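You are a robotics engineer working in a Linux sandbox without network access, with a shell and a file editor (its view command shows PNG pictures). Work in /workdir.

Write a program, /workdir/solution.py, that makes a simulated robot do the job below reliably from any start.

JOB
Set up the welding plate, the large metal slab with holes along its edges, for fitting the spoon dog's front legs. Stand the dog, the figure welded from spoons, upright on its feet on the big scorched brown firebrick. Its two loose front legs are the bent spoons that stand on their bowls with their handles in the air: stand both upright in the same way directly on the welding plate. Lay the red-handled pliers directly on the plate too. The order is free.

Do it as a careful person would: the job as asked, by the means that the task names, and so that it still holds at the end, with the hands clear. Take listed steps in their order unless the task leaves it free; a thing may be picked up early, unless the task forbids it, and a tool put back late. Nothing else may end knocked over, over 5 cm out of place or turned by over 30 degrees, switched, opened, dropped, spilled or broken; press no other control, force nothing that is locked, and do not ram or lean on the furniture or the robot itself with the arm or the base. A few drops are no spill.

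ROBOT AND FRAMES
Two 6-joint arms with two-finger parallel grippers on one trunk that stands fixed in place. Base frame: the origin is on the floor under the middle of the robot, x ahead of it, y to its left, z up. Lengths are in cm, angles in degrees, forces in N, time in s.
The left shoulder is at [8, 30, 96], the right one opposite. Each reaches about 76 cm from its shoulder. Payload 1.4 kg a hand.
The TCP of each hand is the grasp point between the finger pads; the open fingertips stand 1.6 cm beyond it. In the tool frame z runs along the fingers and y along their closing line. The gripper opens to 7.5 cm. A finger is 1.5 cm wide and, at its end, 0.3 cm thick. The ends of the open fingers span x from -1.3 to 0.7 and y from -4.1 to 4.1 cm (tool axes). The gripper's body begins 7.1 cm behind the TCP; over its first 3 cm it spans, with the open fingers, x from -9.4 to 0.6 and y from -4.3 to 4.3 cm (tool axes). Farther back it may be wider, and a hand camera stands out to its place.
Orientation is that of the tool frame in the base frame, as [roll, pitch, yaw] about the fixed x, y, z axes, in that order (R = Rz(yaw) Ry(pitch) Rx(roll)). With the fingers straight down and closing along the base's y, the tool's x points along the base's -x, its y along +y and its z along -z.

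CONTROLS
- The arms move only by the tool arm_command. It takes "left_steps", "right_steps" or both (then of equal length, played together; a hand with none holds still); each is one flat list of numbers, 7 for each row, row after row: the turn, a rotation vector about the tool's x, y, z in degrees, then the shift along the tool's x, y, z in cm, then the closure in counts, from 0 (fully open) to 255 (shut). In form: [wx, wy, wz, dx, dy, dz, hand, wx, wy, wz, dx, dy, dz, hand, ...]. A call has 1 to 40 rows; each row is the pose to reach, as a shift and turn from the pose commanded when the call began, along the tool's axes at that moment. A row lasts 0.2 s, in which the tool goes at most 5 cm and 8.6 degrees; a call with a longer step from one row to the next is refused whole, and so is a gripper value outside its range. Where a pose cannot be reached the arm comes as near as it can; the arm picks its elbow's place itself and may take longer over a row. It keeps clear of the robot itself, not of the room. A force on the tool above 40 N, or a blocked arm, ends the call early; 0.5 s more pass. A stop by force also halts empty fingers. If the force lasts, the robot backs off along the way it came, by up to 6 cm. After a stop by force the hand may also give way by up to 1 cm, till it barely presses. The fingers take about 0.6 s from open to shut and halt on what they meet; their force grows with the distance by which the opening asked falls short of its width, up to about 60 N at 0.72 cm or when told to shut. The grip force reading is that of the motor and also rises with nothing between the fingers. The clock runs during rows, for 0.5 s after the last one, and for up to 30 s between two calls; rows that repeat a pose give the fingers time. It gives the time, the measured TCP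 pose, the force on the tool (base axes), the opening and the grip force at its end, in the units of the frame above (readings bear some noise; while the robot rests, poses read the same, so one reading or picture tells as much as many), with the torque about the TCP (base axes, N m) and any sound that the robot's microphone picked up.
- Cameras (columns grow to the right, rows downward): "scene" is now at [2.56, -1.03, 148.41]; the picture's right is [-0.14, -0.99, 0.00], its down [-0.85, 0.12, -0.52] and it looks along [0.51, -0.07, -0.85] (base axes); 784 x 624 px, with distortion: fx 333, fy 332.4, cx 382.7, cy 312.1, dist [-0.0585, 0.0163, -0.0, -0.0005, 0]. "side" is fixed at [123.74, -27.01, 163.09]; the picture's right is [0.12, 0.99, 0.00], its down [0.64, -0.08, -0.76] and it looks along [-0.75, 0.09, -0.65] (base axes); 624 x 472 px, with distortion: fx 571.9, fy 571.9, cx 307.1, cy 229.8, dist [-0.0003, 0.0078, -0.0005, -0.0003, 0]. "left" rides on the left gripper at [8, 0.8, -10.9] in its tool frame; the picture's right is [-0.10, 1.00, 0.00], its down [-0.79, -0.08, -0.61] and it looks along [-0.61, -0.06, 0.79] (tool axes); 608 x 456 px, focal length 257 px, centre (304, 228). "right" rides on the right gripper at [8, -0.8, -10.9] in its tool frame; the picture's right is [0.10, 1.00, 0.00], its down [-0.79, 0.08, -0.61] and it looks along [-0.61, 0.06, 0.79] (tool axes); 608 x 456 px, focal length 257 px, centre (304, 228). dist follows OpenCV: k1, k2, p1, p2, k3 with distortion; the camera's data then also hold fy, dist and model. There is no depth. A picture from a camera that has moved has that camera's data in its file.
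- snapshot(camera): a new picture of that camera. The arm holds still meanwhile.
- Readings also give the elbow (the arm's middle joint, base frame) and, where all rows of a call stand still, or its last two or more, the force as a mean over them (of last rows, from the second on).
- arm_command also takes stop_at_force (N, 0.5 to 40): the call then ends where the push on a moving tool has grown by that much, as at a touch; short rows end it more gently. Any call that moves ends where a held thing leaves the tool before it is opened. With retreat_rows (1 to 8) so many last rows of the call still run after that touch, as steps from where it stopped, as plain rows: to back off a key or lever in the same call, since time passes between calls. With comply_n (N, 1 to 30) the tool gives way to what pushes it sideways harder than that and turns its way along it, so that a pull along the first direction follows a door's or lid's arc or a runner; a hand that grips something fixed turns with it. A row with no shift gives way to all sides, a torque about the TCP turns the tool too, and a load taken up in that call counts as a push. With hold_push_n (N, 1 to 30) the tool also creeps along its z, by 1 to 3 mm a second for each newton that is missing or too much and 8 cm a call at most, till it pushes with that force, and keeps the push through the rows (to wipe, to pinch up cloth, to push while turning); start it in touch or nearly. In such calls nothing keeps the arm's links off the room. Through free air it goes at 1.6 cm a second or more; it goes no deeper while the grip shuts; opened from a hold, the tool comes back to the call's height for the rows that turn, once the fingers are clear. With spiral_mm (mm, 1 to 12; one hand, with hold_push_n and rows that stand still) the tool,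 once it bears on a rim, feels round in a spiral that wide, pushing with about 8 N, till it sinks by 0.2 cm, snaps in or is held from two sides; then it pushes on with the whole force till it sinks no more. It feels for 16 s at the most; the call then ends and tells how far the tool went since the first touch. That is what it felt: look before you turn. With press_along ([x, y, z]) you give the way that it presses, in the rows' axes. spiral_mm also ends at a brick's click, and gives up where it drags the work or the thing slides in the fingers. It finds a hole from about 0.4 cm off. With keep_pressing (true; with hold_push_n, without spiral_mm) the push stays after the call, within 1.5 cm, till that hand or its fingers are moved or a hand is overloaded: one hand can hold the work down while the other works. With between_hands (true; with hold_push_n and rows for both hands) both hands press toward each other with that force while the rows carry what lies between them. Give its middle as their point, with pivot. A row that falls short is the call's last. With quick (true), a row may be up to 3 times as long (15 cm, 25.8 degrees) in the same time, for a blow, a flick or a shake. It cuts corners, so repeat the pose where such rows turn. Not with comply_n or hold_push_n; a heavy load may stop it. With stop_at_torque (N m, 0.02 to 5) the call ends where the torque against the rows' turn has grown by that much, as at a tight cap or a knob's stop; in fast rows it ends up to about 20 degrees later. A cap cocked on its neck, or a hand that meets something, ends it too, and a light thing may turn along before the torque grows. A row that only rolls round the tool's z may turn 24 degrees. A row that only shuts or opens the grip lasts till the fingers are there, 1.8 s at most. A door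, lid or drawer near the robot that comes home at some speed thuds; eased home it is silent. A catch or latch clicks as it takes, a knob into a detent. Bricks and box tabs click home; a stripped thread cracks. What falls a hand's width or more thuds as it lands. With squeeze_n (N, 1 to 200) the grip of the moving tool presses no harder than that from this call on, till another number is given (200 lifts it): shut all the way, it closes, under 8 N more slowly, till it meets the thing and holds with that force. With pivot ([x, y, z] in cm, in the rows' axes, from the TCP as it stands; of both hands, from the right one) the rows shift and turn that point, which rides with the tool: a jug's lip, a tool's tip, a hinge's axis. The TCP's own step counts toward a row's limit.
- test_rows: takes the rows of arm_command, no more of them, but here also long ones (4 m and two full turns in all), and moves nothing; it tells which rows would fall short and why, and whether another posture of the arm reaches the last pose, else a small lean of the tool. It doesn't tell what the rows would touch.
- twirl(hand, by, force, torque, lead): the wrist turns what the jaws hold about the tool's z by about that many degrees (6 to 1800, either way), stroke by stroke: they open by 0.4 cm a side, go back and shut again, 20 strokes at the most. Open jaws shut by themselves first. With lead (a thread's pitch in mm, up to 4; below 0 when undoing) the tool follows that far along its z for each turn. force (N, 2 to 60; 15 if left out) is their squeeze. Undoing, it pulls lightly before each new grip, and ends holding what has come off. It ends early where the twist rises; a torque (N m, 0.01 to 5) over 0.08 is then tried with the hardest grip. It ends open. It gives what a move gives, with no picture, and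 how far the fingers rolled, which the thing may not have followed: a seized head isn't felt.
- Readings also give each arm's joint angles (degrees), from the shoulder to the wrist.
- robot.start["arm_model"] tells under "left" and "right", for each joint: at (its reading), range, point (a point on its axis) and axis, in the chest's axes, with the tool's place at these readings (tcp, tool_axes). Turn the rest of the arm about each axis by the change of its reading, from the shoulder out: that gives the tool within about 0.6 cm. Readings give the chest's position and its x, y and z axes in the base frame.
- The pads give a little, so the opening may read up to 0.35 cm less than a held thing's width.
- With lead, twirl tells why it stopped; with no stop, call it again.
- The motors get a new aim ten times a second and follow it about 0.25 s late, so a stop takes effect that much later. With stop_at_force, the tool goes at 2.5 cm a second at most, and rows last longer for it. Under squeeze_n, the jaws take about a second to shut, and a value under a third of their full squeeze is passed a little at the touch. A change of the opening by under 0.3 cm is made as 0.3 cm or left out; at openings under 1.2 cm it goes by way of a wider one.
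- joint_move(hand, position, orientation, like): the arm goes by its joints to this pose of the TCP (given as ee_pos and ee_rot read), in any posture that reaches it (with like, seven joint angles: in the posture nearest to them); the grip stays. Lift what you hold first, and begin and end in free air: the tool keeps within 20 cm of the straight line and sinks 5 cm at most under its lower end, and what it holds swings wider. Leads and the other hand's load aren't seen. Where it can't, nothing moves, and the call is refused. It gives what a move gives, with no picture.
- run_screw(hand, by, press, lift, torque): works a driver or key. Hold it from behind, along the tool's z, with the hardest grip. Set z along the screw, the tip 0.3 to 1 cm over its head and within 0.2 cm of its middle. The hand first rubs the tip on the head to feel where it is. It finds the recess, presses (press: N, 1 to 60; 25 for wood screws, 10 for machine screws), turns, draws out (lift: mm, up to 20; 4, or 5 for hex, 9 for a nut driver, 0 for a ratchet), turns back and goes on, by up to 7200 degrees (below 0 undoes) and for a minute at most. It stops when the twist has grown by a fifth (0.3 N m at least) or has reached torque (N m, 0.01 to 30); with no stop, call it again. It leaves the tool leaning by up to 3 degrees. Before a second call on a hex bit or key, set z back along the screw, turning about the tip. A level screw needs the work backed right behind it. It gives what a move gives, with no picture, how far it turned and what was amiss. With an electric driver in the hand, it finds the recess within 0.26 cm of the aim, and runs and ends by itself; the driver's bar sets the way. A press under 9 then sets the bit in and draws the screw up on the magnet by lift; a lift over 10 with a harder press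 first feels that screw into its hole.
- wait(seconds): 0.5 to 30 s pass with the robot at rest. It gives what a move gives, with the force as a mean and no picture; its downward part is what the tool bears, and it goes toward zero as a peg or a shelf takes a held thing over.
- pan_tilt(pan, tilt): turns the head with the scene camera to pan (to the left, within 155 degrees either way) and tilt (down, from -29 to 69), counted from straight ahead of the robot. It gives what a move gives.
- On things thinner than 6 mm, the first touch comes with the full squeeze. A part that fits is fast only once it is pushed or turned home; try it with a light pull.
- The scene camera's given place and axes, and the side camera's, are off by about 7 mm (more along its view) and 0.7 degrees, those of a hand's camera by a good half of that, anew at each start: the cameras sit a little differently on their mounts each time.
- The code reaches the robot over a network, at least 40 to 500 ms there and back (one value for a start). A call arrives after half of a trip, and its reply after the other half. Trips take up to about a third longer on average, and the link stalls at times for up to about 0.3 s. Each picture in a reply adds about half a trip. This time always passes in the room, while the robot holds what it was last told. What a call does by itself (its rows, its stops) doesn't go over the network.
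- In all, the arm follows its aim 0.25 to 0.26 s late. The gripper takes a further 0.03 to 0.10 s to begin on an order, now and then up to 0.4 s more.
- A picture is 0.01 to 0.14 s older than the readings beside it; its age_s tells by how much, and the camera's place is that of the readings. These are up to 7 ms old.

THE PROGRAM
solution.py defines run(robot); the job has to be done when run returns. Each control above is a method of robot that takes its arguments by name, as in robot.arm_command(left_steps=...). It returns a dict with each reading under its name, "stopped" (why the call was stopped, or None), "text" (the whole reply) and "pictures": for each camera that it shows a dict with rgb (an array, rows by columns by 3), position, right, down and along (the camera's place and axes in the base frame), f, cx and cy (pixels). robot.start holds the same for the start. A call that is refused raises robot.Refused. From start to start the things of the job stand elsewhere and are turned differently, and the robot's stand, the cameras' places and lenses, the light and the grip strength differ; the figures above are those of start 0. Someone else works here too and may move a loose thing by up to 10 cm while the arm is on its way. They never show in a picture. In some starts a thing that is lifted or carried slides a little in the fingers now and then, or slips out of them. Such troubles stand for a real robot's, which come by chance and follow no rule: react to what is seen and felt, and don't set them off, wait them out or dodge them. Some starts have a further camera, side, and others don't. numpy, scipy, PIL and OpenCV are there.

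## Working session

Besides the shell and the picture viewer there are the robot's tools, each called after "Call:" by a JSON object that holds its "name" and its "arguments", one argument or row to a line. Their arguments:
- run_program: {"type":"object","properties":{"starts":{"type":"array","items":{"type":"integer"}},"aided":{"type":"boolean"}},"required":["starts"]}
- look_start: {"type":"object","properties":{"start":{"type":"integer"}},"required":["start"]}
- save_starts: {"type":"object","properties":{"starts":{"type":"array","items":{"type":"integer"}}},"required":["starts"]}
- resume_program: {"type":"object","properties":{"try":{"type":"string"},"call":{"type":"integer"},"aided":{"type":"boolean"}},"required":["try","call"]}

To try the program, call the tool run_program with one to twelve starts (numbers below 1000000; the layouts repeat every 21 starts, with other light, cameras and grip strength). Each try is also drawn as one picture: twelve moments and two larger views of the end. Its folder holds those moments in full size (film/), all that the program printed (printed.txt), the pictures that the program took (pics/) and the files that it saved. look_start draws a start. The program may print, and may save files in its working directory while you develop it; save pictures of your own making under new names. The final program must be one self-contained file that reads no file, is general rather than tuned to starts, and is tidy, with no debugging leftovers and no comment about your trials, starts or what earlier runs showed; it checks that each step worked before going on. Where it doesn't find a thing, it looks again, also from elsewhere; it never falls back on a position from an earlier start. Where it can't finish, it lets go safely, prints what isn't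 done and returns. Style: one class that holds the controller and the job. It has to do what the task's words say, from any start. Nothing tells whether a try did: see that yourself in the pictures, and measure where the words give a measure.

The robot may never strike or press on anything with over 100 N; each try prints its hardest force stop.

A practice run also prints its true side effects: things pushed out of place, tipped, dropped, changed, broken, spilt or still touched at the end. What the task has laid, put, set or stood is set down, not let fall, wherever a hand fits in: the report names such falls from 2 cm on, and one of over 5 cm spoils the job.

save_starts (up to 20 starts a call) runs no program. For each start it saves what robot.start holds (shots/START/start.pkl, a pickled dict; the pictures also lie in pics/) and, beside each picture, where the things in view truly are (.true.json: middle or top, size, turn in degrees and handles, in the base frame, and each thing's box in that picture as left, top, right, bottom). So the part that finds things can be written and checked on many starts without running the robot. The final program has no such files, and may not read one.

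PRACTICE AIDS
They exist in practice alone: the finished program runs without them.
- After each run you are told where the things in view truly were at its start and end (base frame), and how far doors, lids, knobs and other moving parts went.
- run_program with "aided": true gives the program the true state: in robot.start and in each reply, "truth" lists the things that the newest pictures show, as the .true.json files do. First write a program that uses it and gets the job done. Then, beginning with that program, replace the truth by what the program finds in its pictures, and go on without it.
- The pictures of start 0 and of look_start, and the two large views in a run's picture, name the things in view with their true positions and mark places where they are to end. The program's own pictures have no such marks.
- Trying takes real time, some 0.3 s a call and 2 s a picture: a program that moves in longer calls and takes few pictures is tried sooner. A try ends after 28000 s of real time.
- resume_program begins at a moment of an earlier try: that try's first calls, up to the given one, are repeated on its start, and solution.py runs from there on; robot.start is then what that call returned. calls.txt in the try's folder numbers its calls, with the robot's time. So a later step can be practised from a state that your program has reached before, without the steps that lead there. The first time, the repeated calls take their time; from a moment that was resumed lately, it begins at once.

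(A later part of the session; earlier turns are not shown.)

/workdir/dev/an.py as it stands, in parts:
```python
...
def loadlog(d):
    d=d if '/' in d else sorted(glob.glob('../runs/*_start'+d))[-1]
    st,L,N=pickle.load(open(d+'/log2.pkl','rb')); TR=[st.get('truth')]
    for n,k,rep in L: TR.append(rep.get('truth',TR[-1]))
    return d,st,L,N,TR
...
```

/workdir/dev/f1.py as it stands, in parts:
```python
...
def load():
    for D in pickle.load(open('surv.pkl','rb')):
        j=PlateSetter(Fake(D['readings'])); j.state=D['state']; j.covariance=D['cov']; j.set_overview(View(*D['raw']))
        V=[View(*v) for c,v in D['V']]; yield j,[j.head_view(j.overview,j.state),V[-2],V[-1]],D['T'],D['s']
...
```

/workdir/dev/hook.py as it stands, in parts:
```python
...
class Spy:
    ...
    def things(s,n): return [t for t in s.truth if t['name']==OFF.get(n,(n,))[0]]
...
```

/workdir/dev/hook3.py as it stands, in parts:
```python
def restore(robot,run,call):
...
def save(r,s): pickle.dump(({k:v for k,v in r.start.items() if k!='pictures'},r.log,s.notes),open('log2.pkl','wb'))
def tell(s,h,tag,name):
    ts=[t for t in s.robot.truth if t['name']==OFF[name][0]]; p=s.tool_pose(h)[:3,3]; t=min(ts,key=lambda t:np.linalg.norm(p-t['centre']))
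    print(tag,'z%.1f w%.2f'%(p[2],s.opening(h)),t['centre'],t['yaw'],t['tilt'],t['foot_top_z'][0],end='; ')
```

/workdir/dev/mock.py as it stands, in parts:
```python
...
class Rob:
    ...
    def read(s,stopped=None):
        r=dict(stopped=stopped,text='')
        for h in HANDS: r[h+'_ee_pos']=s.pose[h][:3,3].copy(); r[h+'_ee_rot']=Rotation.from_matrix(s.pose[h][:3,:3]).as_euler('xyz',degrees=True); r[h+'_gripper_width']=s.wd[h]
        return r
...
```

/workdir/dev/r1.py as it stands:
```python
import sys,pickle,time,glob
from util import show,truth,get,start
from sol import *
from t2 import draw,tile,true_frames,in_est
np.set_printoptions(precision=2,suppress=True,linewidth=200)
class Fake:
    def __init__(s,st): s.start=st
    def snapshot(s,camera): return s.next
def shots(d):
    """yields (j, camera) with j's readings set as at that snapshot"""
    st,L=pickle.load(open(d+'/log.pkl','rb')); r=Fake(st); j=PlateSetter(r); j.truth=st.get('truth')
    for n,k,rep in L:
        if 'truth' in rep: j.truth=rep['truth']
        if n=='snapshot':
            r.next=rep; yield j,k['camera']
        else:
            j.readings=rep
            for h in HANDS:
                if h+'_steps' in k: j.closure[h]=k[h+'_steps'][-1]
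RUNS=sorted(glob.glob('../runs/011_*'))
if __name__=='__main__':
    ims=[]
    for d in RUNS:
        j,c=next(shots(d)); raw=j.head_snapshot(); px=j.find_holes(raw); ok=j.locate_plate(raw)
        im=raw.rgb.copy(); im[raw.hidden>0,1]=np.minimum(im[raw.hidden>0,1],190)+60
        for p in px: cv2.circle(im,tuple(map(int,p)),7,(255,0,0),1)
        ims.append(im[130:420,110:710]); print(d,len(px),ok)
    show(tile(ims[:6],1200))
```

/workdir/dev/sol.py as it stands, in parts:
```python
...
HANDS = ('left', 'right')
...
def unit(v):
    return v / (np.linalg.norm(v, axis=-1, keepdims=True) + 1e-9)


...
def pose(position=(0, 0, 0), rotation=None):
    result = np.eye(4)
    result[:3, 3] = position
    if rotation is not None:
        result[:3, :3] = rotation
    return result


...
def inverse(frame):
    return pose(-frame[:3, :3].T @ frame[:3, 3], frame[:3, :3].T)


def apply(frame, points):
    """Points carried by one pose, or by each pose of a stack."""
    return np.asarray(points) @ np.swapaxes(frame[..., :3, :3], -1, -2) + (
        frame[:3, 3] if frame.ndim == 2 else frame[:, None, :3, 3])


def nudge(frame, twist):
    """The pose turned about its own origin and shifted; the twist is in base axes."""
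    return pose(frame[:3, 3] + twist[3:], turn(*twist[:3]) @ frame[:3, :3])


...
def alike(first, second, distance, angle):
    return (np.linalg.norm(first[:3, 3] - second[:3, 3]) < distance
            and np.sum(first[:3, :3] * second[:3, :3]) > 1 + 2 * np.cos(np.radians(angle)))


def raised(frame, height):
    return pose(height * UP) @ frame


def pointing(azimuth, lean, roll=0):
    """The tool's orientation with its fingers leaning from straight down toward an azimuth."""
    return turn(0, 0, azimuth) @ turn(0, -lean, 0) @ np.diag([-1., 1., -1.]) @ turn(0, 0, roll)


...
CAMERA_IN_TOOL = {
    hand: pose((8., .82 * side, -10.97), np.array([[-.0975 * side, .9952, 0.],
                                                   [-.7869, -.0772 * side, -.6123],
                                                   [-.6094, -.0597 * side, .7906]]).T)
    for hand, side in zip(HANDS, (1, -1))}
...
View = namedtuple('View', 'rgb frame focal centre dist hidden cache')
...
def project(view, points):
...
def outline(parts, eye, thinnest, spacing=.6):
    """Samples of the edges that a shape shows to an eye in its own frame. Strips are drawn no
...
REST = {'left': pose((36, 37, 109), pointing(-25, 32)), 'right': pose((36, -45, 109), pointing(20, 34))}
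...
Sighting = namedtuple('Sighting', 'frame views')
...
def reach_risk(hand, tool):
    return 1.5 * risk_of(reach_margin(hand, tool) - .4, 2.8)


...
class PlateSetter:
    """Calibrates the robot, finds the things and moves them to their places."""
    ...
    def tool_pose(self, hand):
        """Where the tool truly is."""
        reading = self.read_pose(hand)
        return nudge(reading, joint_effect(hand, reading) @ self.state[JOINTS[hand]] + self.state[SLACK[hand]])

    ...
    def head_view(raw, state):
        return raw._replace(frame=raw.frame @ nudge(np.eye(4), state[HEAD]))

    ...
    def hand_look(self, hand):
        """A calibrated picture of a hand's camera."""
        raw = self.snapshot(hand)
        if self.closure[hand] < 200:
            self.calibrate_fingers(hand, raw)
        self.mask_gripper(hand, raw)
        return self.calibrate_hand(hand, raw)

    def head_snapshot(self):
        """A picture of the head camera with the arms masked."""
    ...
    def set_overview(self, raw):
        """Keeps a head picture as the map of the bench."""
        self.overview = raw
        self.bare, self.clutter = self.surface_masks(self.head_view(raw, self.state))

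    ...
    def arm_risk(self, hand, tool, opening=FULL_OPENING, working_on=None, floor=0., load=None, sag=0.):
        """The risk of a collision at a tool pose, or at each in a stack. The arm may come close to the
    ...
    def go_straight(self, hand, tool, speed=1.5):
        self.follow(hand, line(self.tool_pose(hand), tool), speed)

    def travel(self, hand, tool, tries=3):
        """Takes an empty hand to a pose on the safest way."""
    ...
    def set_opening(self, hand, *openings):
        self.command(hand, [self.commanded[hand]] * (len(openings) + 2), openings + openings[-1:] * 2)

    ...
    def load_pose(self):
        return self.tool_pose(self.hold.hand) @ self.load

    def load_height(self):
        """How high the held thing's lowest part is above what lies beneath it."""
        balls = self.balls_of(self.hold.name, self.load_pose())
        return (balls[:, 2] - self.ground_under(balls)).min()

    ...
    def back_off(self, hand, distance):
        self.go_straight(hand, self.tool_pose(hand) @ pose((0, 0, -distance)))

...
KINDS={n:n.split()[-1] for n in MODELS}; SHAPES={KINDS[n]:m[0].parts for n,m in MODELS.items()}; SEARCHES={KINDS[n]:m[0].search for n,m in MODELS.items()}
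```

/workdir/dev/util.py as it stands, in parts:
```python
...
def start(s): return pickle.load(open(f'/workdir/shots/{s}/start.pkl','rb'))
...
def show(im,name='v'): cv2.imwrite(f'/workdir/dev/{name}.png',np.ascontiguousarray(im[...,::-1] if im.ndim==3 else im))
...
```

```bash
cd /workdir/dev; export OMP_NUM_THREADS=1 OPENBLAS_NUM_THREADS=1
python an.py 208 | sed -n 6p | cut -c1-330; ls ../runs/017_start6/pics | tr '\n' ' '; cat hook3.py; cat e4.py; cat rests.py | head -40
```

```text
154 secR 1.1 az-39 l45 w0.0 (47,-16)>(64,-29): near 0.45 0.3,0.3,0.0 y-0 t0/0; w0.12 0.3,0.3,0.0 y-0 t0/0; load 0.44 0.2,0.3,0.0 y1 t1/1; g0.4(64,-29); load 0.43 0.3,0.2,0.2 y4 t5/8; dn5 0.2; land 0.4,0.3,0.3 y4 t0/2; rel 0.2,0.3,0.0 y3 t0/0; [bri 0.25 -0.2,-0.0,0.3 y1 t0/0] [dog 0.19 -0.3,-0.5,0.4 y0 t0/0]
165_scene.json 165_scene.png 

def restore(robot,run,call):
    st,L,N=pickle.load(open('/workdir/runs/%s/log2.pkl'%run,'rb')); r=Spy(robot); s=X(r)
    nt=[x for x in N if x[0]<=call][-1]; s.state=nt[3].copy(); s.things=dict(nt[4]); s.load=nt[5]; s.unseen=set(); s.covariance=[x for x in N if x[2][0]=='head' and x[0]<=call][-1][2][1].copy()
    s.readings=st; s.commanded={h:s.read_pose(h) for h in HANDS}
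    import glob
    files=[f for f in sorted(glob.glob('/workdir/runs/%s/pics/*.png'%run)) if '/000_' not in f]; k_=0; mv=[x for x in N if x[2][0]=='move' and x[0]<=call][-1]
    shots=[i for i,l in enumerate(L[:mv[0]]) if l[0]=='snapshot']; first=max(i for i in shots if L[i][1]['camera']=='scene'); views=[]
    for i,(n,k,rep) in enumerate(L[:call]):
        if n!='snapshot': s.readings=rep
        else:
            if first<=i<first+3:
                c=k['camera']; p=dict(rep['pictures'][c]); p['rgb']=cv2.imread(files[k_])[...,::-1].copy(); s.snapshot=lambda c:make_view(p)
                if c=='scene': s.set_overview(PlateSetter.head_snapshot(s)); views.append(s.head_view(s.overview,s.state))
                else: views.append(s.hand_look(c)[0])
                del s.snapshot
            k_+=1
        for h in HANDS:
            if h+'_steps' in k:
                w=k[h+'_steps'][-7:]; s.closure[h]=w[6]; s.commanded[h]=s.read_pose(h) if rep['stopped'] or 'out of reach' in rep['text'] else s.commanded[h]@pose(w[3:6],turn(*w[:3]))
    now=s.things; s.things=dict(mv[4]); s.sightings={n:Sighting(F,views) for n,F in s.things.items()}; s.map_odds(views[0]); s.things=now
    s.state=nt[3].copy(); c,name,hand,g,goal=mv[2][1]; move=Move(c,name,hand,Grasp(*g),goal,*s.goals(name))
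    return r,s,move
def save(r,s): pickle.dump(({k:v for k,v in r.start.items() if k!='pictures'},r.log,s.notes),open('log2.pkl','wb'))
def tell(s,h,tag,name):
    ts=[t for t in s.robot.truth if t['name']==OFF[name][0]]; p=s.tool_pose(h)[:3,3]; t=min(ts,key=lambda t:np.linalg.norm(p-t['centre']))
    print(tag,'z%.1f w%.2f'%(p[2],s.opening(h)),t['centre'],t['yaw'],t['tilt'],t['foot_top_z'][0],end='; ')
def run(robot):
    r,s,m=restore(robot,'016_start6',138); s.hold=m; h=m.hand
    try:
        goal=s.goal_for_load(); P=s.route_with_load(goal)[1]; print(reach_margin(h,P)[:6],P[:8,2,3])
        s.carry(goal); tell(s,h,'carried','leg'); s.check_load(); s.set_down(goal); s.back_off(h,7); tell(s,h,'set','leg')
    except Trouble as e: print(e); tell(s,h,'tr','leg')
    save(r,s)
from rp import *
from scipy.spatial import ConvexHull
def surf(parts):
    P=[];W=[]
    for p in parts:
        if isinstance(p,Dome):
            d=unit(np.random.default_rng(0).normal(size=(1500,3))); 
            if not p.closed: d[:,2]=abs(d[:,2]); a=np.radians(np.arange(0,360,4)); d=np.vstack([d,np.c_[np.cos(a),np.sin(a),0*a]])
            q=egg(p,d); P.append(q); W.append(np.full(len(q),np.pi*p.radii[0]*p.radii[1]*(1.6 if p.closed and p.radii[0]>3 else 1)*.13/len(q)))
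        else:
            s,t=resampled(p.path,.1); 
            for sg in(1,-1): P.append(s[:,:3]+sg*s[:,3:]*[0,1,0]); W.append(s[:,3]*.1*.22)
    P=np.vstack(P);W=np.concatenate(W); return P,W@P/W.sum()
def rests(parts):
    P,c=surf(parts); H=ConvexHull(P); V=P[H.vertices]; rng=np.random.default_rng(1); out=[]
    h=lambda n:(c@n.T-(V@n.T).min(0))
    for n in unit(rng.normal(size=(400,3))):
        s=.05
        for _ in range(260):
            c_=unit(n+rng.normal(size=(40,3))*s); v=h(c_); 
            if v.min()<h(n[None])[0]: n=c_[v.argmin()]
            else: s*=.7
            if s<1e-4: break
        for o in out:
            if o[0]@n>.995: o[1]+=1; break
        else: out.append([n,1])
    print('com',c)
    for n,k in sorted(out,key=lambda o:-o[1]): print(n.round(3),k,'tilt %.0f h %.2f origin z %.2f'%(np.degrees(np.arccos(n[2])),h(n[None])[0],-(V@n).min()))
rests(LEG_SHAPE); rests(DOG_SHAPE)
R=Rep('6'); print([t for t in R.TR[-1] if 'leg' in t['name']])
```

```bash
cd /workdir/dev; export OMP_NUM_THREADS=1 OPENBLAS_NUM_THREADS=1; cat > e6.py <<'E'
RUN,CALL,DROP='022_start207',0,True
def close_lookouts(s,point,count=3):
    out=[]
    for hand in HANDS:
        cand=[]
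        for az in range(-90,91,15):
            for lean in (0,15,30,45):
                for dist in (22,27,32):
                    R=pointing(az,lean); cam=pose(rotation=R)@CAMERA_IN_TOOL[hand]
                    look=unit(cam[:3,2]-.35*cam[:3,1]*-1*-1)
                    tool=pose(point-dist*look-cam[:3,3],R)
                    if tool[2,3]>point[2]+12: cand.append((reach_risk(hand,tool)+s.arm_risk(hand,tool,sag=1)+dist/30,tool,az,lean))
        cand.sort(key=lambda c:c[0]); ch=[]
        for c in cand:
            if c[0]<2.2 and len(ch)<count and all(not alike(c[1],d[1],100,28) for d in ch): ch.append(c)
        out+=[(hand,c[1],c[2:]) for c in ch]
    return out
def run(robot):
    r,s,m=restore(robot,RUN,CALL); h=m.hand; name=m.name; before=s.sightings[name].views; old=s.things[name]
    try:
        s.hold=m; P=raised(s.load_pose(),-s.load_height())
        if DROP: s.set_opening(h,1.5,3.8); r.wait(seconds=1.5)
        s.hold=None; s.back_off(h,4); s.things[name]=P
        for hand in HANDS: s.travel(hand,REST[hand])
        s.set_overview(s.head_snapshot()); views=[s.hand_look(k)[0] for k in HANDS]; views.insert(0,s.head_view(s.overview,s.state)); T=r.truth; tell(s,h,'fallen',KINDS[name])
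        for hand,tool,tag in close_lookouts(s,P[:3,3]):
            s.travel(hand,tool); v,ok=s.hand_look(hand); views.append(v); print(hand[0],tag,int(ok),end=' '); s.travel(hand,REST[hand])
        strip=lambda V:[tuple(v._replace(cache={})) for v in V]
        pickle.dump(dict(before=strip(before),views=strip(views),P=P,old=old,truth=T,state=s.state,things=s.things,name=name),open('fall.pkl','wb'))
    except Exception: print(traceback.format_exc()[-600:])
    save(r,s)
E
python an.py 207 | cut -c1-60; python - <<'E'
from an import *
d,st,L,N,TR=loadlog('207')
print([(n,a[0]) for n,t,a,*_ in N if a[0] in('gripped','load','landed')])
R=pointing(0,15); cam=pose(rotation=R)@CAMERA_IN_TOOL['left']; print(cam)
E
```

```text
../runs/022_start207 223 cpu 200
 [sec 0.21 0.4,0.3,0.0 y-7 t0/0]
17 dogR 1.7 az-58 l62 w0.0 (58,-25)>(62,-3): near 0.27 -0.1,
51 firL 4.2 az-39 l55 w0.0 (54,17)>(49,-15): near 0.32 0.2,0
85 firR 0.9 az-15 l36 w0.0 (48,-13)>(50,-41): near 0.46 0.3,
117 secL 4.7 az-67 l55 w0.0 (51,29)>(49,-15): near 0.35 0.2,
151 secR 1.2 az-36 l36 w0.0 (49,-17)>(49,-47): near 0.49 0.2
186 pliL 2.5 az-61 l46 w0.8 (64,22)>(49,-20): near 0.48 -0.1
[(24, 'gripped'), (30, 'load'), (36, 'load'), (43, 'landed'), (59, 'gripped'), (64, 'load'), (70, 'load'), (79, 'landed'), (93, 'gripped'), (99, 'load'), (104, 'load'), (111, 'landed'), (124, 'gripped'), (130, 'load'), (135, 'load'), (145, 'landed'), (160, 'gripped'), (166, 'load'), (172, 'load'), (180, 'landed'), (198, 'gripped'), (204, 'load'), (210, 'load'), (217, 'landed')]
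[[  0.09   0.6    0.79 -10.57]
 [  1.    -0.08  -0.06   0.82]
 [  0.03   0.8   -0.61   8.53]
 [  0.     0.     0.     1.  ]]
```

```bash
cd /workdir/dev; python - <<'E'
s=open('e6.py').read()
s=s.replace("RUN,CALL,DROP='022_start207',0,True\n","""def which(robot,runs):
    for run_ in runs:
        L=pickle.load(open('/workdir/runs/%s/log2.pkl'%run_,'rb'))[1]
        for i,(n,k,rep) in enumerate(L,1):
            if n=='arm_command' and np.allclose(rep['left_ee_pos'],robot.start['left_ee_pos'],atol=.06) and np.allclose(rep['right_ee_pos'],robot.start['right_ee_pos'],atol=.06) and abs(rep['time_s']-robot.start['time_s'])<3: return run_,i
""")
s=s.replace("    r,s,m=restore(robot,RUN,CALL);","    RUN,CALL=which(robot,['022_start207','022_start208']); DROP=True; print(RUN,CALL)\n    r,s,m=restore(robot,RUN,CALL);")
open('e6.py','w').write(s)
E
cat sol.py hook2.py hook3.py e6.py > ../solution.py; sed -n '33p;61p;101p' ../runs/022_start207/calls.txt
```

```text
33 86.2 s arm_command
61 139.7 s arm_command
101 212.2 s arm_command
```

Call:
{"name": "resume_program", "arguments": {
  "try": "022_start207",
  "call": 61,
  "aided": true
}}

```text
start 207: the program ran to its end; ended at 202 s after 25 calls; force stops 0; side effects: none; picture: runs/023_start207/film.png
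truly, at the start (base frame, cm): spoon dog middle [63.6, -22.2, 96.2], turned -152.0 degrees; scorched firebrick middle [61.9, -3.2, 88.5], turned -90.0 degrees; bent spoon leg middle [54.5, 17.4, 91.1], turned 21.0 degrees; welding plate middle [58.8, -25.3, 86.0], turned -90.0 degrees; bent spoon leg middle [50.7, 30.4, 91.1], turned -4.0 degrees; pliers middle [63.2, 23.9, 85.8], turned -90.0 degrees; teaspoon middle [51.5, 41.0, 85.4], turned -90.0 degrees; earth clamp middle [46.3, 9.6, 86.2], turned -90.0 degrees; earth clamp lever middle [46.3, 10.0, 89.8], turned to -1.0 degrees (shut 0.0, open 22.0); teaspoon middle [59.9, 38.5, 85.4], turned -93.0 degrees; teaspoon middle [64.7, 38.0, 85.4], turned -86.0 degrees; spoon handle middle [54.1, 52.5, 85.4], turned to 0.0 degrees (shut 0.0, open 90.0); top bench drawer middle [63.0, 30.2, 71.5], slid to 0.0 (shut 0.0, open 38.0); spoon handle middle [59.2, 51.5, 85.4], turned to 0.0 degrees (shut 0.0, open 90.0); steel shim middle [48.6, -1.0, 87.3], turned -98.0 degrees; spoon handle offcut middle [50.4, -0.5, 87.5], turned -112.0 degrees
truly, at the end (base frame, cm): spoon dog middle [65.0, 2.5, 99.1], turned -109.0 degrees; scorched firebrick middle [61.9, -3.2, 88.5], turned -90.0 degrees; bent spoon leg middle [53.8, 16.4, 91.1], turned 41.0 degrees; welding plate middle [58.8, -25.3, 86.0], turned -90.0 degrees; bent spoon leg middle [50.7, 30.4, 91.1], turned -4.0 degrees; pliers middle [63.2, 23.9, 85.8], turned -90.0 degrees; teaspoon middle [51.5, 41.0, 85.4], turned -90.0 degrees; spoon handle middle [54.1, 52.5, 85.4], turned to 0.0 degrees (shut 0.0, open 90.0); teaspoon middle [59.9, 38.5, 85.4], turned -93.0 degrees; white firebrick middle [63.9, -51.1, 88.4], turned -90.0 degrees; earth clamp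 lever middle [46.3, 10.0, 89.8], turned to -1.0 degrees (shut 0.0, open 22.0); spoon handle middle [59.2, 51.5, 85.4], turned to 0.0 degrees (shut 0.0, open 90.0); earth clamp middle [46.3, 9.6, 86.2], turned -90.0 degrees; teaspoon middle [64.7, 38.0, 85.4], turned -86.0 degrees; tablespoon middle [54.0, 63.4, 85.5], turned -89.0 degrees; spoon handle middle [64.8, 51.5, 85.4], turned to 0.0 degrees (shut 0.0, open 90.0)
truly, parts that move: earth clamp lever turns from 0 (shut) to 22 (open) degrees: -1 at the start, -1 to -1 on the way, -1 at the end; spoon handle turns from 0 (shut) to 90 (open) degrees: 0 at the start, 0 to 0 on the way, 0 at the end; top bench drawer slides from 0 (shut) to 380 (open) mm: 0 at the start, 0 to 0 on the way, 0 at the end; spoon handle turns from 0 (shut) to 90 (open) degrees: 0 at the start, 0 to 0 on the way, 0 at the end; spoon handle turns from 0 (shut) to 90 (open) degrees: 0 at the start, 0 to 0 on the way, 0 at the end; torch trigger slides from 0 (shut) to 5 (open) mm: -0 at the start, -0 to -0 on the way, -0 at the end; spoon handle turns from 0 (shut) to 90 (open) degrees: 0 at the start, 0 to 0 on the way, 0 at the end
022_start207 61
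fallen z108.8 w3.83 [50.7, 30.4, 91.1] -4.0 0 85.0; l (-75, 30) 1 l (0, 30) 1 l (-45, 30) 1 r (15, 45) 1 r (45, 45) 1 r (75, 45) 1
```

Call:
{"name": "resume_program", "arguments": {
  "try": "022_start207",
  "call": 33,
  "aided": true
}}

```text
start 207: the program ran to its end; ended at 140 s after 22 calls; force stops 0; side effects: spoon dog was dropped, not set down; picture: runs/024_start207/film.png
truly, at the start (base frame, cm): spoon dog middle [63.6, -22.2, 96.2], turned -152.0 degrees; scorched firebrick middle [61.9, -3.2, 88.5], turned -90.0 degrees; bent spoon leg middle [54.5, 17.4, 91.1], turned 21.0 degrees; welding plate middle [58.8, -25.3, 86.0], turned -90.0 degrees; bent spoon leg middle [50.7, 30.4, 91.1], turned -4.0 degrees; pliers middle [63.2, 23.9, 85.8], turned -90.0 degrees; teaspoon middle [51.5, 41.0, 85.4], turned -90.0 degrees; earth clamp middle [46.3, 9.6, 86.2], turned -90.0 degrees; earth clamp lever middle [46.3, 10.0, 89.8], turned to -1.0 degrees (shut 0.0, open 22.0); teaspoon middle [59.9, 38.5, 85.4], turned -93.0 degrees; teaspoon middle [64.7, 38.0, 85.4], turned -86.0 degrees; spoon handle middle [54.1, 52.5, 85.4], turned to 0.0 degrees (shut 0.0, open 90.0); top bench drawer middle [63.0, 30.2, 71.5], slid to 0.0 (shut 0.0, open 38.0); spoon handle middle [59.2, 51.5, 85.4], turned to 0.0 degrees (shut 0.0, open 90.0); steel shim middle [48.6, -1.0, 87.3], turned -98.0 degrees; spoon handle offcut middle [50.4, -0.5, 87.5], turned -112.0 degrees
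truly, at the end (base frame, cm): spoon dog middle [66.8, 9.4, 93.8], turned -109.0 degrees; scorched firebrick middle [61.9, -3.2, 88.5], turned -90.0 degrees; bent spoon leg middle [54.5, 17.4, 91.1], turned 21.0 degrees; welding plate middle [58.8, -25.3, 86.0], turned -90.0 degrees; bent spoon leg middle [50.7, 30.4, 91.1], turned -4.0 degrees; pliers middle [63.2, 23.9, 85.8], turned -90.0 degrees; teaspoon middle [51.5, 41.0, 85.4], turned -90.0 degrees; spoon handle middle [54.1, 52.5, 85.4], turned to 0.0 degrees (shut 0.0, open 90.0); teaspoon middle [59.9, 38.5, 85.4], turned -93.0 degrees; white firebrick middle [63.9, -51.1, 88.4], turned -90.0 degrees; earth clamp lever middle [46.3, 10.0, 89.8], turned to -1.0 degrees (shut 0.0, open 22.0); spoon handle middle [59.2, 51.5, 85.4], turned to 0.0 degrees (shut 0.0, open 90.0); teaspoon middle [64.7, 38.0, 85.4], turned -86.0 degrees; earth clamp middle [46.3, 9.6, 86.2], turned -90.0 degrees; tablespoon middle [54.0, 63.4, 85.5], turned -89.0 degrees; spoon handle middle [64.8, 51.5, 85.4], turned to 0.0 degrees (shut 0.0, open 90.0)
truly, parts that move: earth clamp lever turns from 0 (shut) to 22 (open) degrees: -1 at the start, -1 to -1 on the way, -1 at the end; spoon handle turns from 0 (shut) to 90 (open) degrees: 0 at the start, 0 to 0 on the way, 0 at the end; top bench drawer slides from 0 (shut) to 380 (open) mm: 0 at the start, 0 to 0 on the way, 0 at the end; spoon handle turns from 0 (shut) to 90 (open) degrees: 0 at the start, 0 to 0 on the way, 0 at the end; spoon handle turns from 0 (shut) to 90 (open) degrees: 0 at the start, 0 to 0 on the way, 0 at the end
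022_start207 33
fallen z108.5 w3.80 [66.8, 9.4, 93.8] -109.0 55 78.4; l (-45, 45) 1 l (-15, 45) 1 r (0, 45) 1 r (30, 45) 1 r (60, 45) 1
```

```bash
cd /workdir/dev; export OMP_NUM_THREADS=1 OPENBLAS_NUM_THREADS=1; cat > fl.py <<'E'
from rp import *
def loadfall(d):
    D=pickle.load(open(glob.glob('../runs/%s*/fall.pkl'%d)[0],'rb'))
    for k in('before','views'): D[k]=[View(*v) for v in D[k]]
    j=PlateSetter(Fake(start(0))); j.state=D['state']; j.things=dict(D['things']); j.unseen=set(); j.sightings={D['name']:Sighting(D['old'],D['before'])}
    return D,j
def crop(v,p,half,size=300):
    c=project(v,p); r=half*v.focal[0]/np.linalg.norm(p-v.frame[:3,3]); k=size/2/r
    M=np.array([[k,0,size/2-k*c[0]],[0,k,size/2-k*c[1]]]); im=cv2.warpAffine(v.rgb,M,(size,size),flags=cv2.INTER_CUBIC); return im,M
def sheet(views,p,half,items=(),size=300,cols=4):
    ims=[]
    for v in views:
        im,M=crop(v,p,half,size)
        for parts,F,col in items:
            eye=apply(inverse(F),v.frame[:3,3]); e=outline(parts,eye,np.linalg.norm(eye)/v.focal[0],.6)
            for q in project(v,apply(F,e.points))@M[:,:2].T+M[:,2]: cv2.circle(im,(int(round(q[0])),int(round(q[1]))),1,col,-1)
        ims.append(im)
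    while len(ims)%cols: ims.append(0*ims[0])
    show(np.vstack([np.hstack(ims[i:i+cols]) for i in range(0,len(ims),cols)]))
if __name__=='__main__':
    D,j=loadfall('024'); sheet(D['views'],np.array([66,5,94.]),17)
E
python fl.py
```

```text
(no output)
```

View /workdir/dev/v.png

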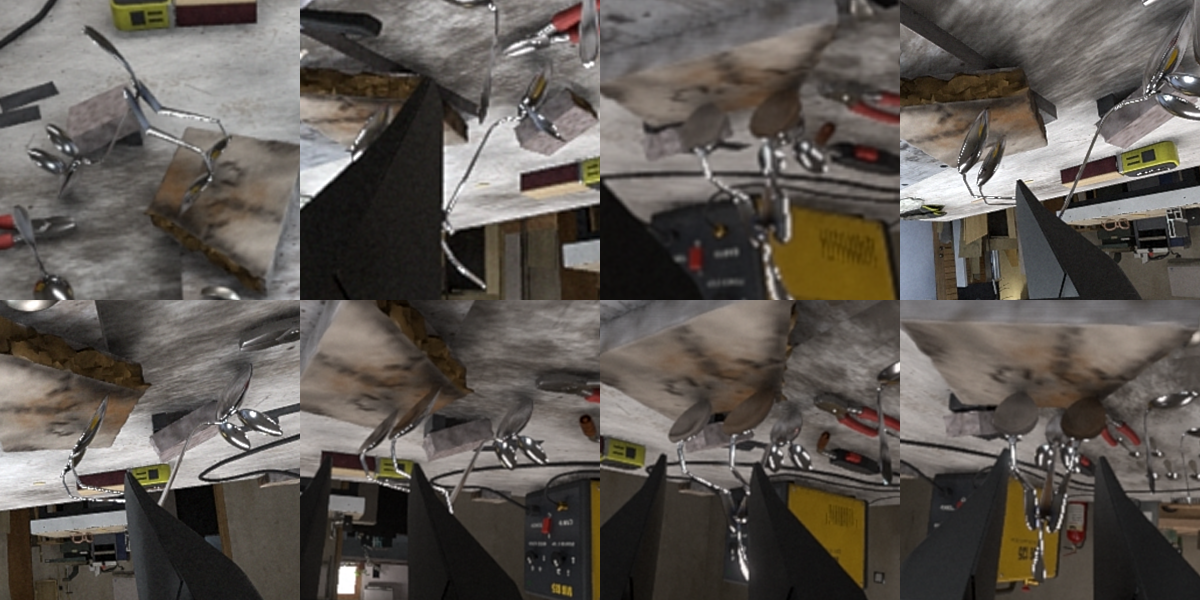

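```bash
cd /workdir/dev; python - <<'E'
s=open('e6.py').read()
s=s.replace("        if DROP: s.set_opening","        s.go_straight(h,nudge(s.tool_pose(h),np.r_[28*s.load_pose()[:3,0],0,0,1.5]))\n        if DROP: s.set_opening")
s=s.replace("look=unit(cam[:3,2]-.35*cam[:3,1]*-1*-1)","look=unit(cam[:3,2]-.5*cam[:3,1])")
open('e6.py','w').write(s)
E
cat sol.py hook2.py hook3.py e6.py > ../solution.py
```

```text
(no output)
```

Call:
{"name": "resume_program", "arguments": {
  "try": "022_start207",
  "call": 101,
  "aided": true
}}

```text
start 207: the program ran to its end; ended at 217 s after 1 calls; force stops 0; side effects: front leg is still touched; picture: runs/025_start207/film.png
truly, at the start (base frame, cm): spoon dog middle [63.6, -22.2, 96.2], turned -152.0 degrees; scorched firebrick middle [61.9, -3.2, 88.5], turned -90.0 degrees; bent spoon leg middle [54.5, 17.4, 91.1], turned 21.0 degrees; welding plate middle [58.8, -25.3, 86.0], turned -90.0 degrees; bent spoon leg middle [50.7, 30.4, 91.1], turned -4.0 degrees; pliers middle [63.2, 23.9, 85.8], turned -90.0 degrees; teaspoon middle [51.5, 41.0, 85.4], turned -90.0 degrees; earth clamp middle [46.3, 9.6, 86.2], turned -90.0 degrees; earth clamp lever middle [46.3, 10.0, 89.8], turned to -1.0 degrees (shut 0.0, open 22.0); teaspoon middle [59.9, 38.5, 85.4], turned -93.0 degrees; teaspoon middle [64.7, 38.0, 85.4], turned -86.0 degrees; spoon handle middle [54.1, 52.5, 85.4], turned to 0.0 degrees (shut 0.0, open 90.0); top bench drawer middle [63.0, 30.2, 71.5], slid to 0.0 (shut 0.0, open 38.0); spoon handle middle [59.2, 51.5, 85.4], turned to 0.0 degrees (shut 0.0, open 90.0); steel shim middle [48.6, -1.0, 87.3], turned -98.0 degrees; spoon handle offcut middle [50.4, -0.5, 87.5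], turned -112.0 degrees
truly, at the end (base frame, cm): spoon dog middle [65.0, 2.5, 99.1], turned -109.0 degrees; scorched firebrick middle [61.9, -3.2, 88.5], turned -90.0 degrees; bent spoon leg middle [54.5, -32.9, 95.3], turned 61.0 degrees; welding plate middle [58.8, -25.3, 86.0], turned -90.0 degrees; bent spoon leg middle [50.7, 30.4, 91.1], turned -4.0 degrees; pliers middle [63.2, 23.9, 85.8], turned -90.0 degrees; white firebrick middle [63.9, -51.1, 88.4], turned -90.0 degrees; teaspoon middle [51.5, 41.0, 85.4], turned -90.0 degrees; spoon handle offcut middle [50.4, -0.5, 87.5], turned -112.0 degrees; steel shim middle [48.6, -1.0, 87.3], turned -98.0 degrees; spoon handle middle [54.1, 52.5, 85.4], turned to 0.0 degrees (shut 0.0, open 90.0); teaspoon middle [59.9, 38.5, 85.4], turned -93.0 degrees; earth clamp lever middle [46.3, 10.0, 89.8], turned to -1.0 degrees (shut 0.0, open 22.0); spoon handle middle [59.2, 51.5, 85.4], turned to 0.0 degrees (shut 0.0, open 90.0); teaspoon middle [64.7, 38.0, 85.4], turned -86.0 degrees; earth clamp middle [46.3, 9.6, 86.2], turned -90.0 degrees
truly, parts that move: earth clamp lever turns from 0 (shut) to 22 (open) degrees: -1 at the start, -1 to -1 on the way, -1 at the end; spoon handle turns from 0 (shut) to 90 (open) degrees: 0 at the start, 0 to 0 on the way, 0 at the end; top bench drawer slides from 0 (shut) to 380 (open) mm: 0 at the start, 0 to 0 on the way, 0 at the end; spoon handle turns from 0 (shut) to 90 (open) degrees: 0 at the start, 0 to 0 on the way, 0 at the end; spoon handle turns from 0 (shut) to 90 (open) degrees: 0 at the start, 0 to 0 on the way, 0 at the end
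022_start207 101
 line 1287, in go_straight
    self.follow(hand, line(self.tool_pose(hand), tool), speed)
    ~~~~~~~~~~~^^^^^^^^^^^^^^^^^^^^^^^^^^^^^^^^^^^^^^^^^^^^^^^
  File "solution.py", line 1284, in follow
    self.command(hand, [nudge(knots[i], twists[i] * (place - i)) for i, place in zip(starts, places)])
    ~~~~~~~~~~~~^^^^^^^^^^^^^^^^^^^^^^^^^^^^^^^^^^^^^^^^^^^^^^^^^^^^^^^^^^^^^^^^^^^^^^^^^^^^^^^^^^^^^^
  File "solution.py", line 1272, in command
    raise (Slip if 'left the tool' in stopped else Trouble)(f'the {hand} arm stopped: {stopped}')
<run_path>.Trouble: the right arm stopped: out of reach
```

Call:
{"name": "resume_program", "arguments": {
  "try": "022_start207",
  "call": 61,
  "aided": true
}}

```text
start 207: the program ran to its end; ended at 196 s after 23 calls; force stops 0; side effects: front leg tipped; front leg was dropped, not set down; bent spoon leg was let fall 7 cm into its place; picture: runs/026_start207/film.png
truly, at the start (base frame, cm): spoon dog middle [63.6, -22.2, 96.2], turned -152.0 degrees; scorched firebrick middle [61.9, -3.2, 88.5], turned -90.0 degrees; bent spoon leg middle [54.5, 17.4, 91.1], turned 21.0 degrees; welding plate middle [58.8, -25.3, 86.0], turned -90.0 degrees; bent spoon leg middle [50.7, 30.4, 91.1], turned -4.0 degrees; pliers middle [63.2, 23.9, 85.8], turned -90.0 degrees; teaspoon middle [51.5, 41.0, 85.4], turned -90.0 degrees; earth clamp middle [46.3, 9.6, 86.2], turned -90.0 degrees; earth clamp lever middle [46.3, 10.0, 89.8], turned to -1.0 degrees (shut 0.0, open 22.0); teaspoon middle [59.9, 38.5, 85.4], turned -93.0 degrees; teaspoon middle [64.7, 38.0, 85.4], turned -86.0 degrees; spoon handle middle [54.1, 52.5, 85.4], turned to 0.0 degrees (shut 0.0, open 90.0); top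 bench drawer middle [63.0, 30.2, 71.5], slid to 0.0 (shut 0.0, open 38.0); spoon handle middle [59.2, 51.5, 85.4], turned to 0.0 degrees (shut 0.0, open 90.0); steel shim middle [48.6, -1.0, 87.3], turned -98.0 degrees; spoon handle offcut middle [50.4, -0.5, 87.5], turned -112.0 degrees
truly, at the end (base frame, cm): spoon dog middle [65.0, 2.5, 99.1], turned -109.0 degrees; scorched firebrick middle [61.9, -3.2, 88.5], turned -90.0 degrees; bent spoon leg middle [58.3, 17.3, 87.6], turned 65.0 degrees; welding plate middle [58.8, -25.3, 86.0], turned -90.0 degrees; bent spoon leg middle [50.7, 30.4, 91.1], turned -4.0 degrees; pliers middle [63.2, 23.9, 85.8], turned -89.0 degrees; teaspoon middle [51.5, 41.0, 85.4], turned -90.0 degrees; spoon handle middle [54.1, 52.5, 85.4], turned to 0.0 degrees (shut 0.0, open 90.0); teaspoon middle [59.9, 38.5, 85.4], turned -93.0 degrees; white firebrick middle [63.9, -51.1, 88.4], turned -90.0 degrees; earth clamp lever middle [46.3, 10.0, 89.8], turned to -1.0 degrees (shut 0.0, open 22.0); spoon handle middle [59.2, 51.5, 85.4], turned to 0.0 degrees (shut 0.0, open 90.0); earth clamp middle [46.3, 9.6, 86.2], turned -90.0 degrees; teaspoon middle [64.6, 38.0, 85.4], turned -87.0 degrees; tablespoon middle [54.0, 63.4, 85.5], turned -89.0 degrees; spoon handle middle [64.8, 51.5, 85.4], turned to 0.0 degrees (shut 0.0, open 90.0)
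truly, parts that move: earth clamp lever turns from 0 (shut) to 22 (open) degrees: -1 at the start, -1 to -1 on the way, -1 at the end; spoon handle turns from 0 (shut) to 90 (open) degrees: 0 at the start, 0 to 0 on the way, 0 at the end; top bench drawer slides from 0 (shut) to 380 (open) mm: 0 at the start, 0 to 0 on the way, 0 at the end; spoon handle turns from 0 (shut) to 90 (open) degrees: 0 at the start, 0 to 0 on the way, 0 at the end; torch trigger slides from 0 (shut) to 5 (open) mm: -0 at the start, -0 to -0 on the way, -0 at the end; spoon handle turns from 0 (shut) to 90 (open) degrees: 0 at the start, 0 to 0 on the way, 0 at the end; spoon handle turns from 0 (shut) to 90 (open) degrees: 0 at the start, 0 to 0 on the way, 0 at the end
022_start207 61
fallen z109.0 w3.83 [50.7, 30.4, 91.1] -4.0 0 85.0; l (-15, 30) 1 l (15, 30) 1 l (-45, 30) 1 r (60, 45) 1 r (30, 45) 1
```

```bash
cd /workdir; ls; wc -l src/*.py; cat dev/mk.sh dev/mkdev.sh
```

```text
dev
pics
runs
shots
solution.py
src
src_ctx3
src_ctx4
start0
  184 src/p1_geometry.py
  134 src/p2_vision.py
  214 src/p3_shapes.py
   32 src/p4_hand.py
   74 src/p4b_grasps.py
  314 src/p5_class.py
  135 src/p6_survey.py
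  165 src/p7_plan.py
   74 src/p8_motion.py
  243 src/p9_job.py
 1569 total
#!/bin/bash
# builds /workdir/dev/sol.py (clean + dev aliases) from the parts
cat /workdir/src/p*.py > /workdir/dev/sol.py
cat >> /workdir/dev/sol.py <<'F'
KINDS={n:n.split()[-1] for n in MODELS}; SHAPES={KINDS[n]:m[0].parts for n,m in MODELS.items()}; SEARCHES={KINDS[n]:m[0].search for n,m in MODELS.items()}
F
#!/bin/bash
/workdir/dev/mk.sh; cat /workdir/dev/sol.py /workdir/dev/hook2.py > /workdir/solution.py
```

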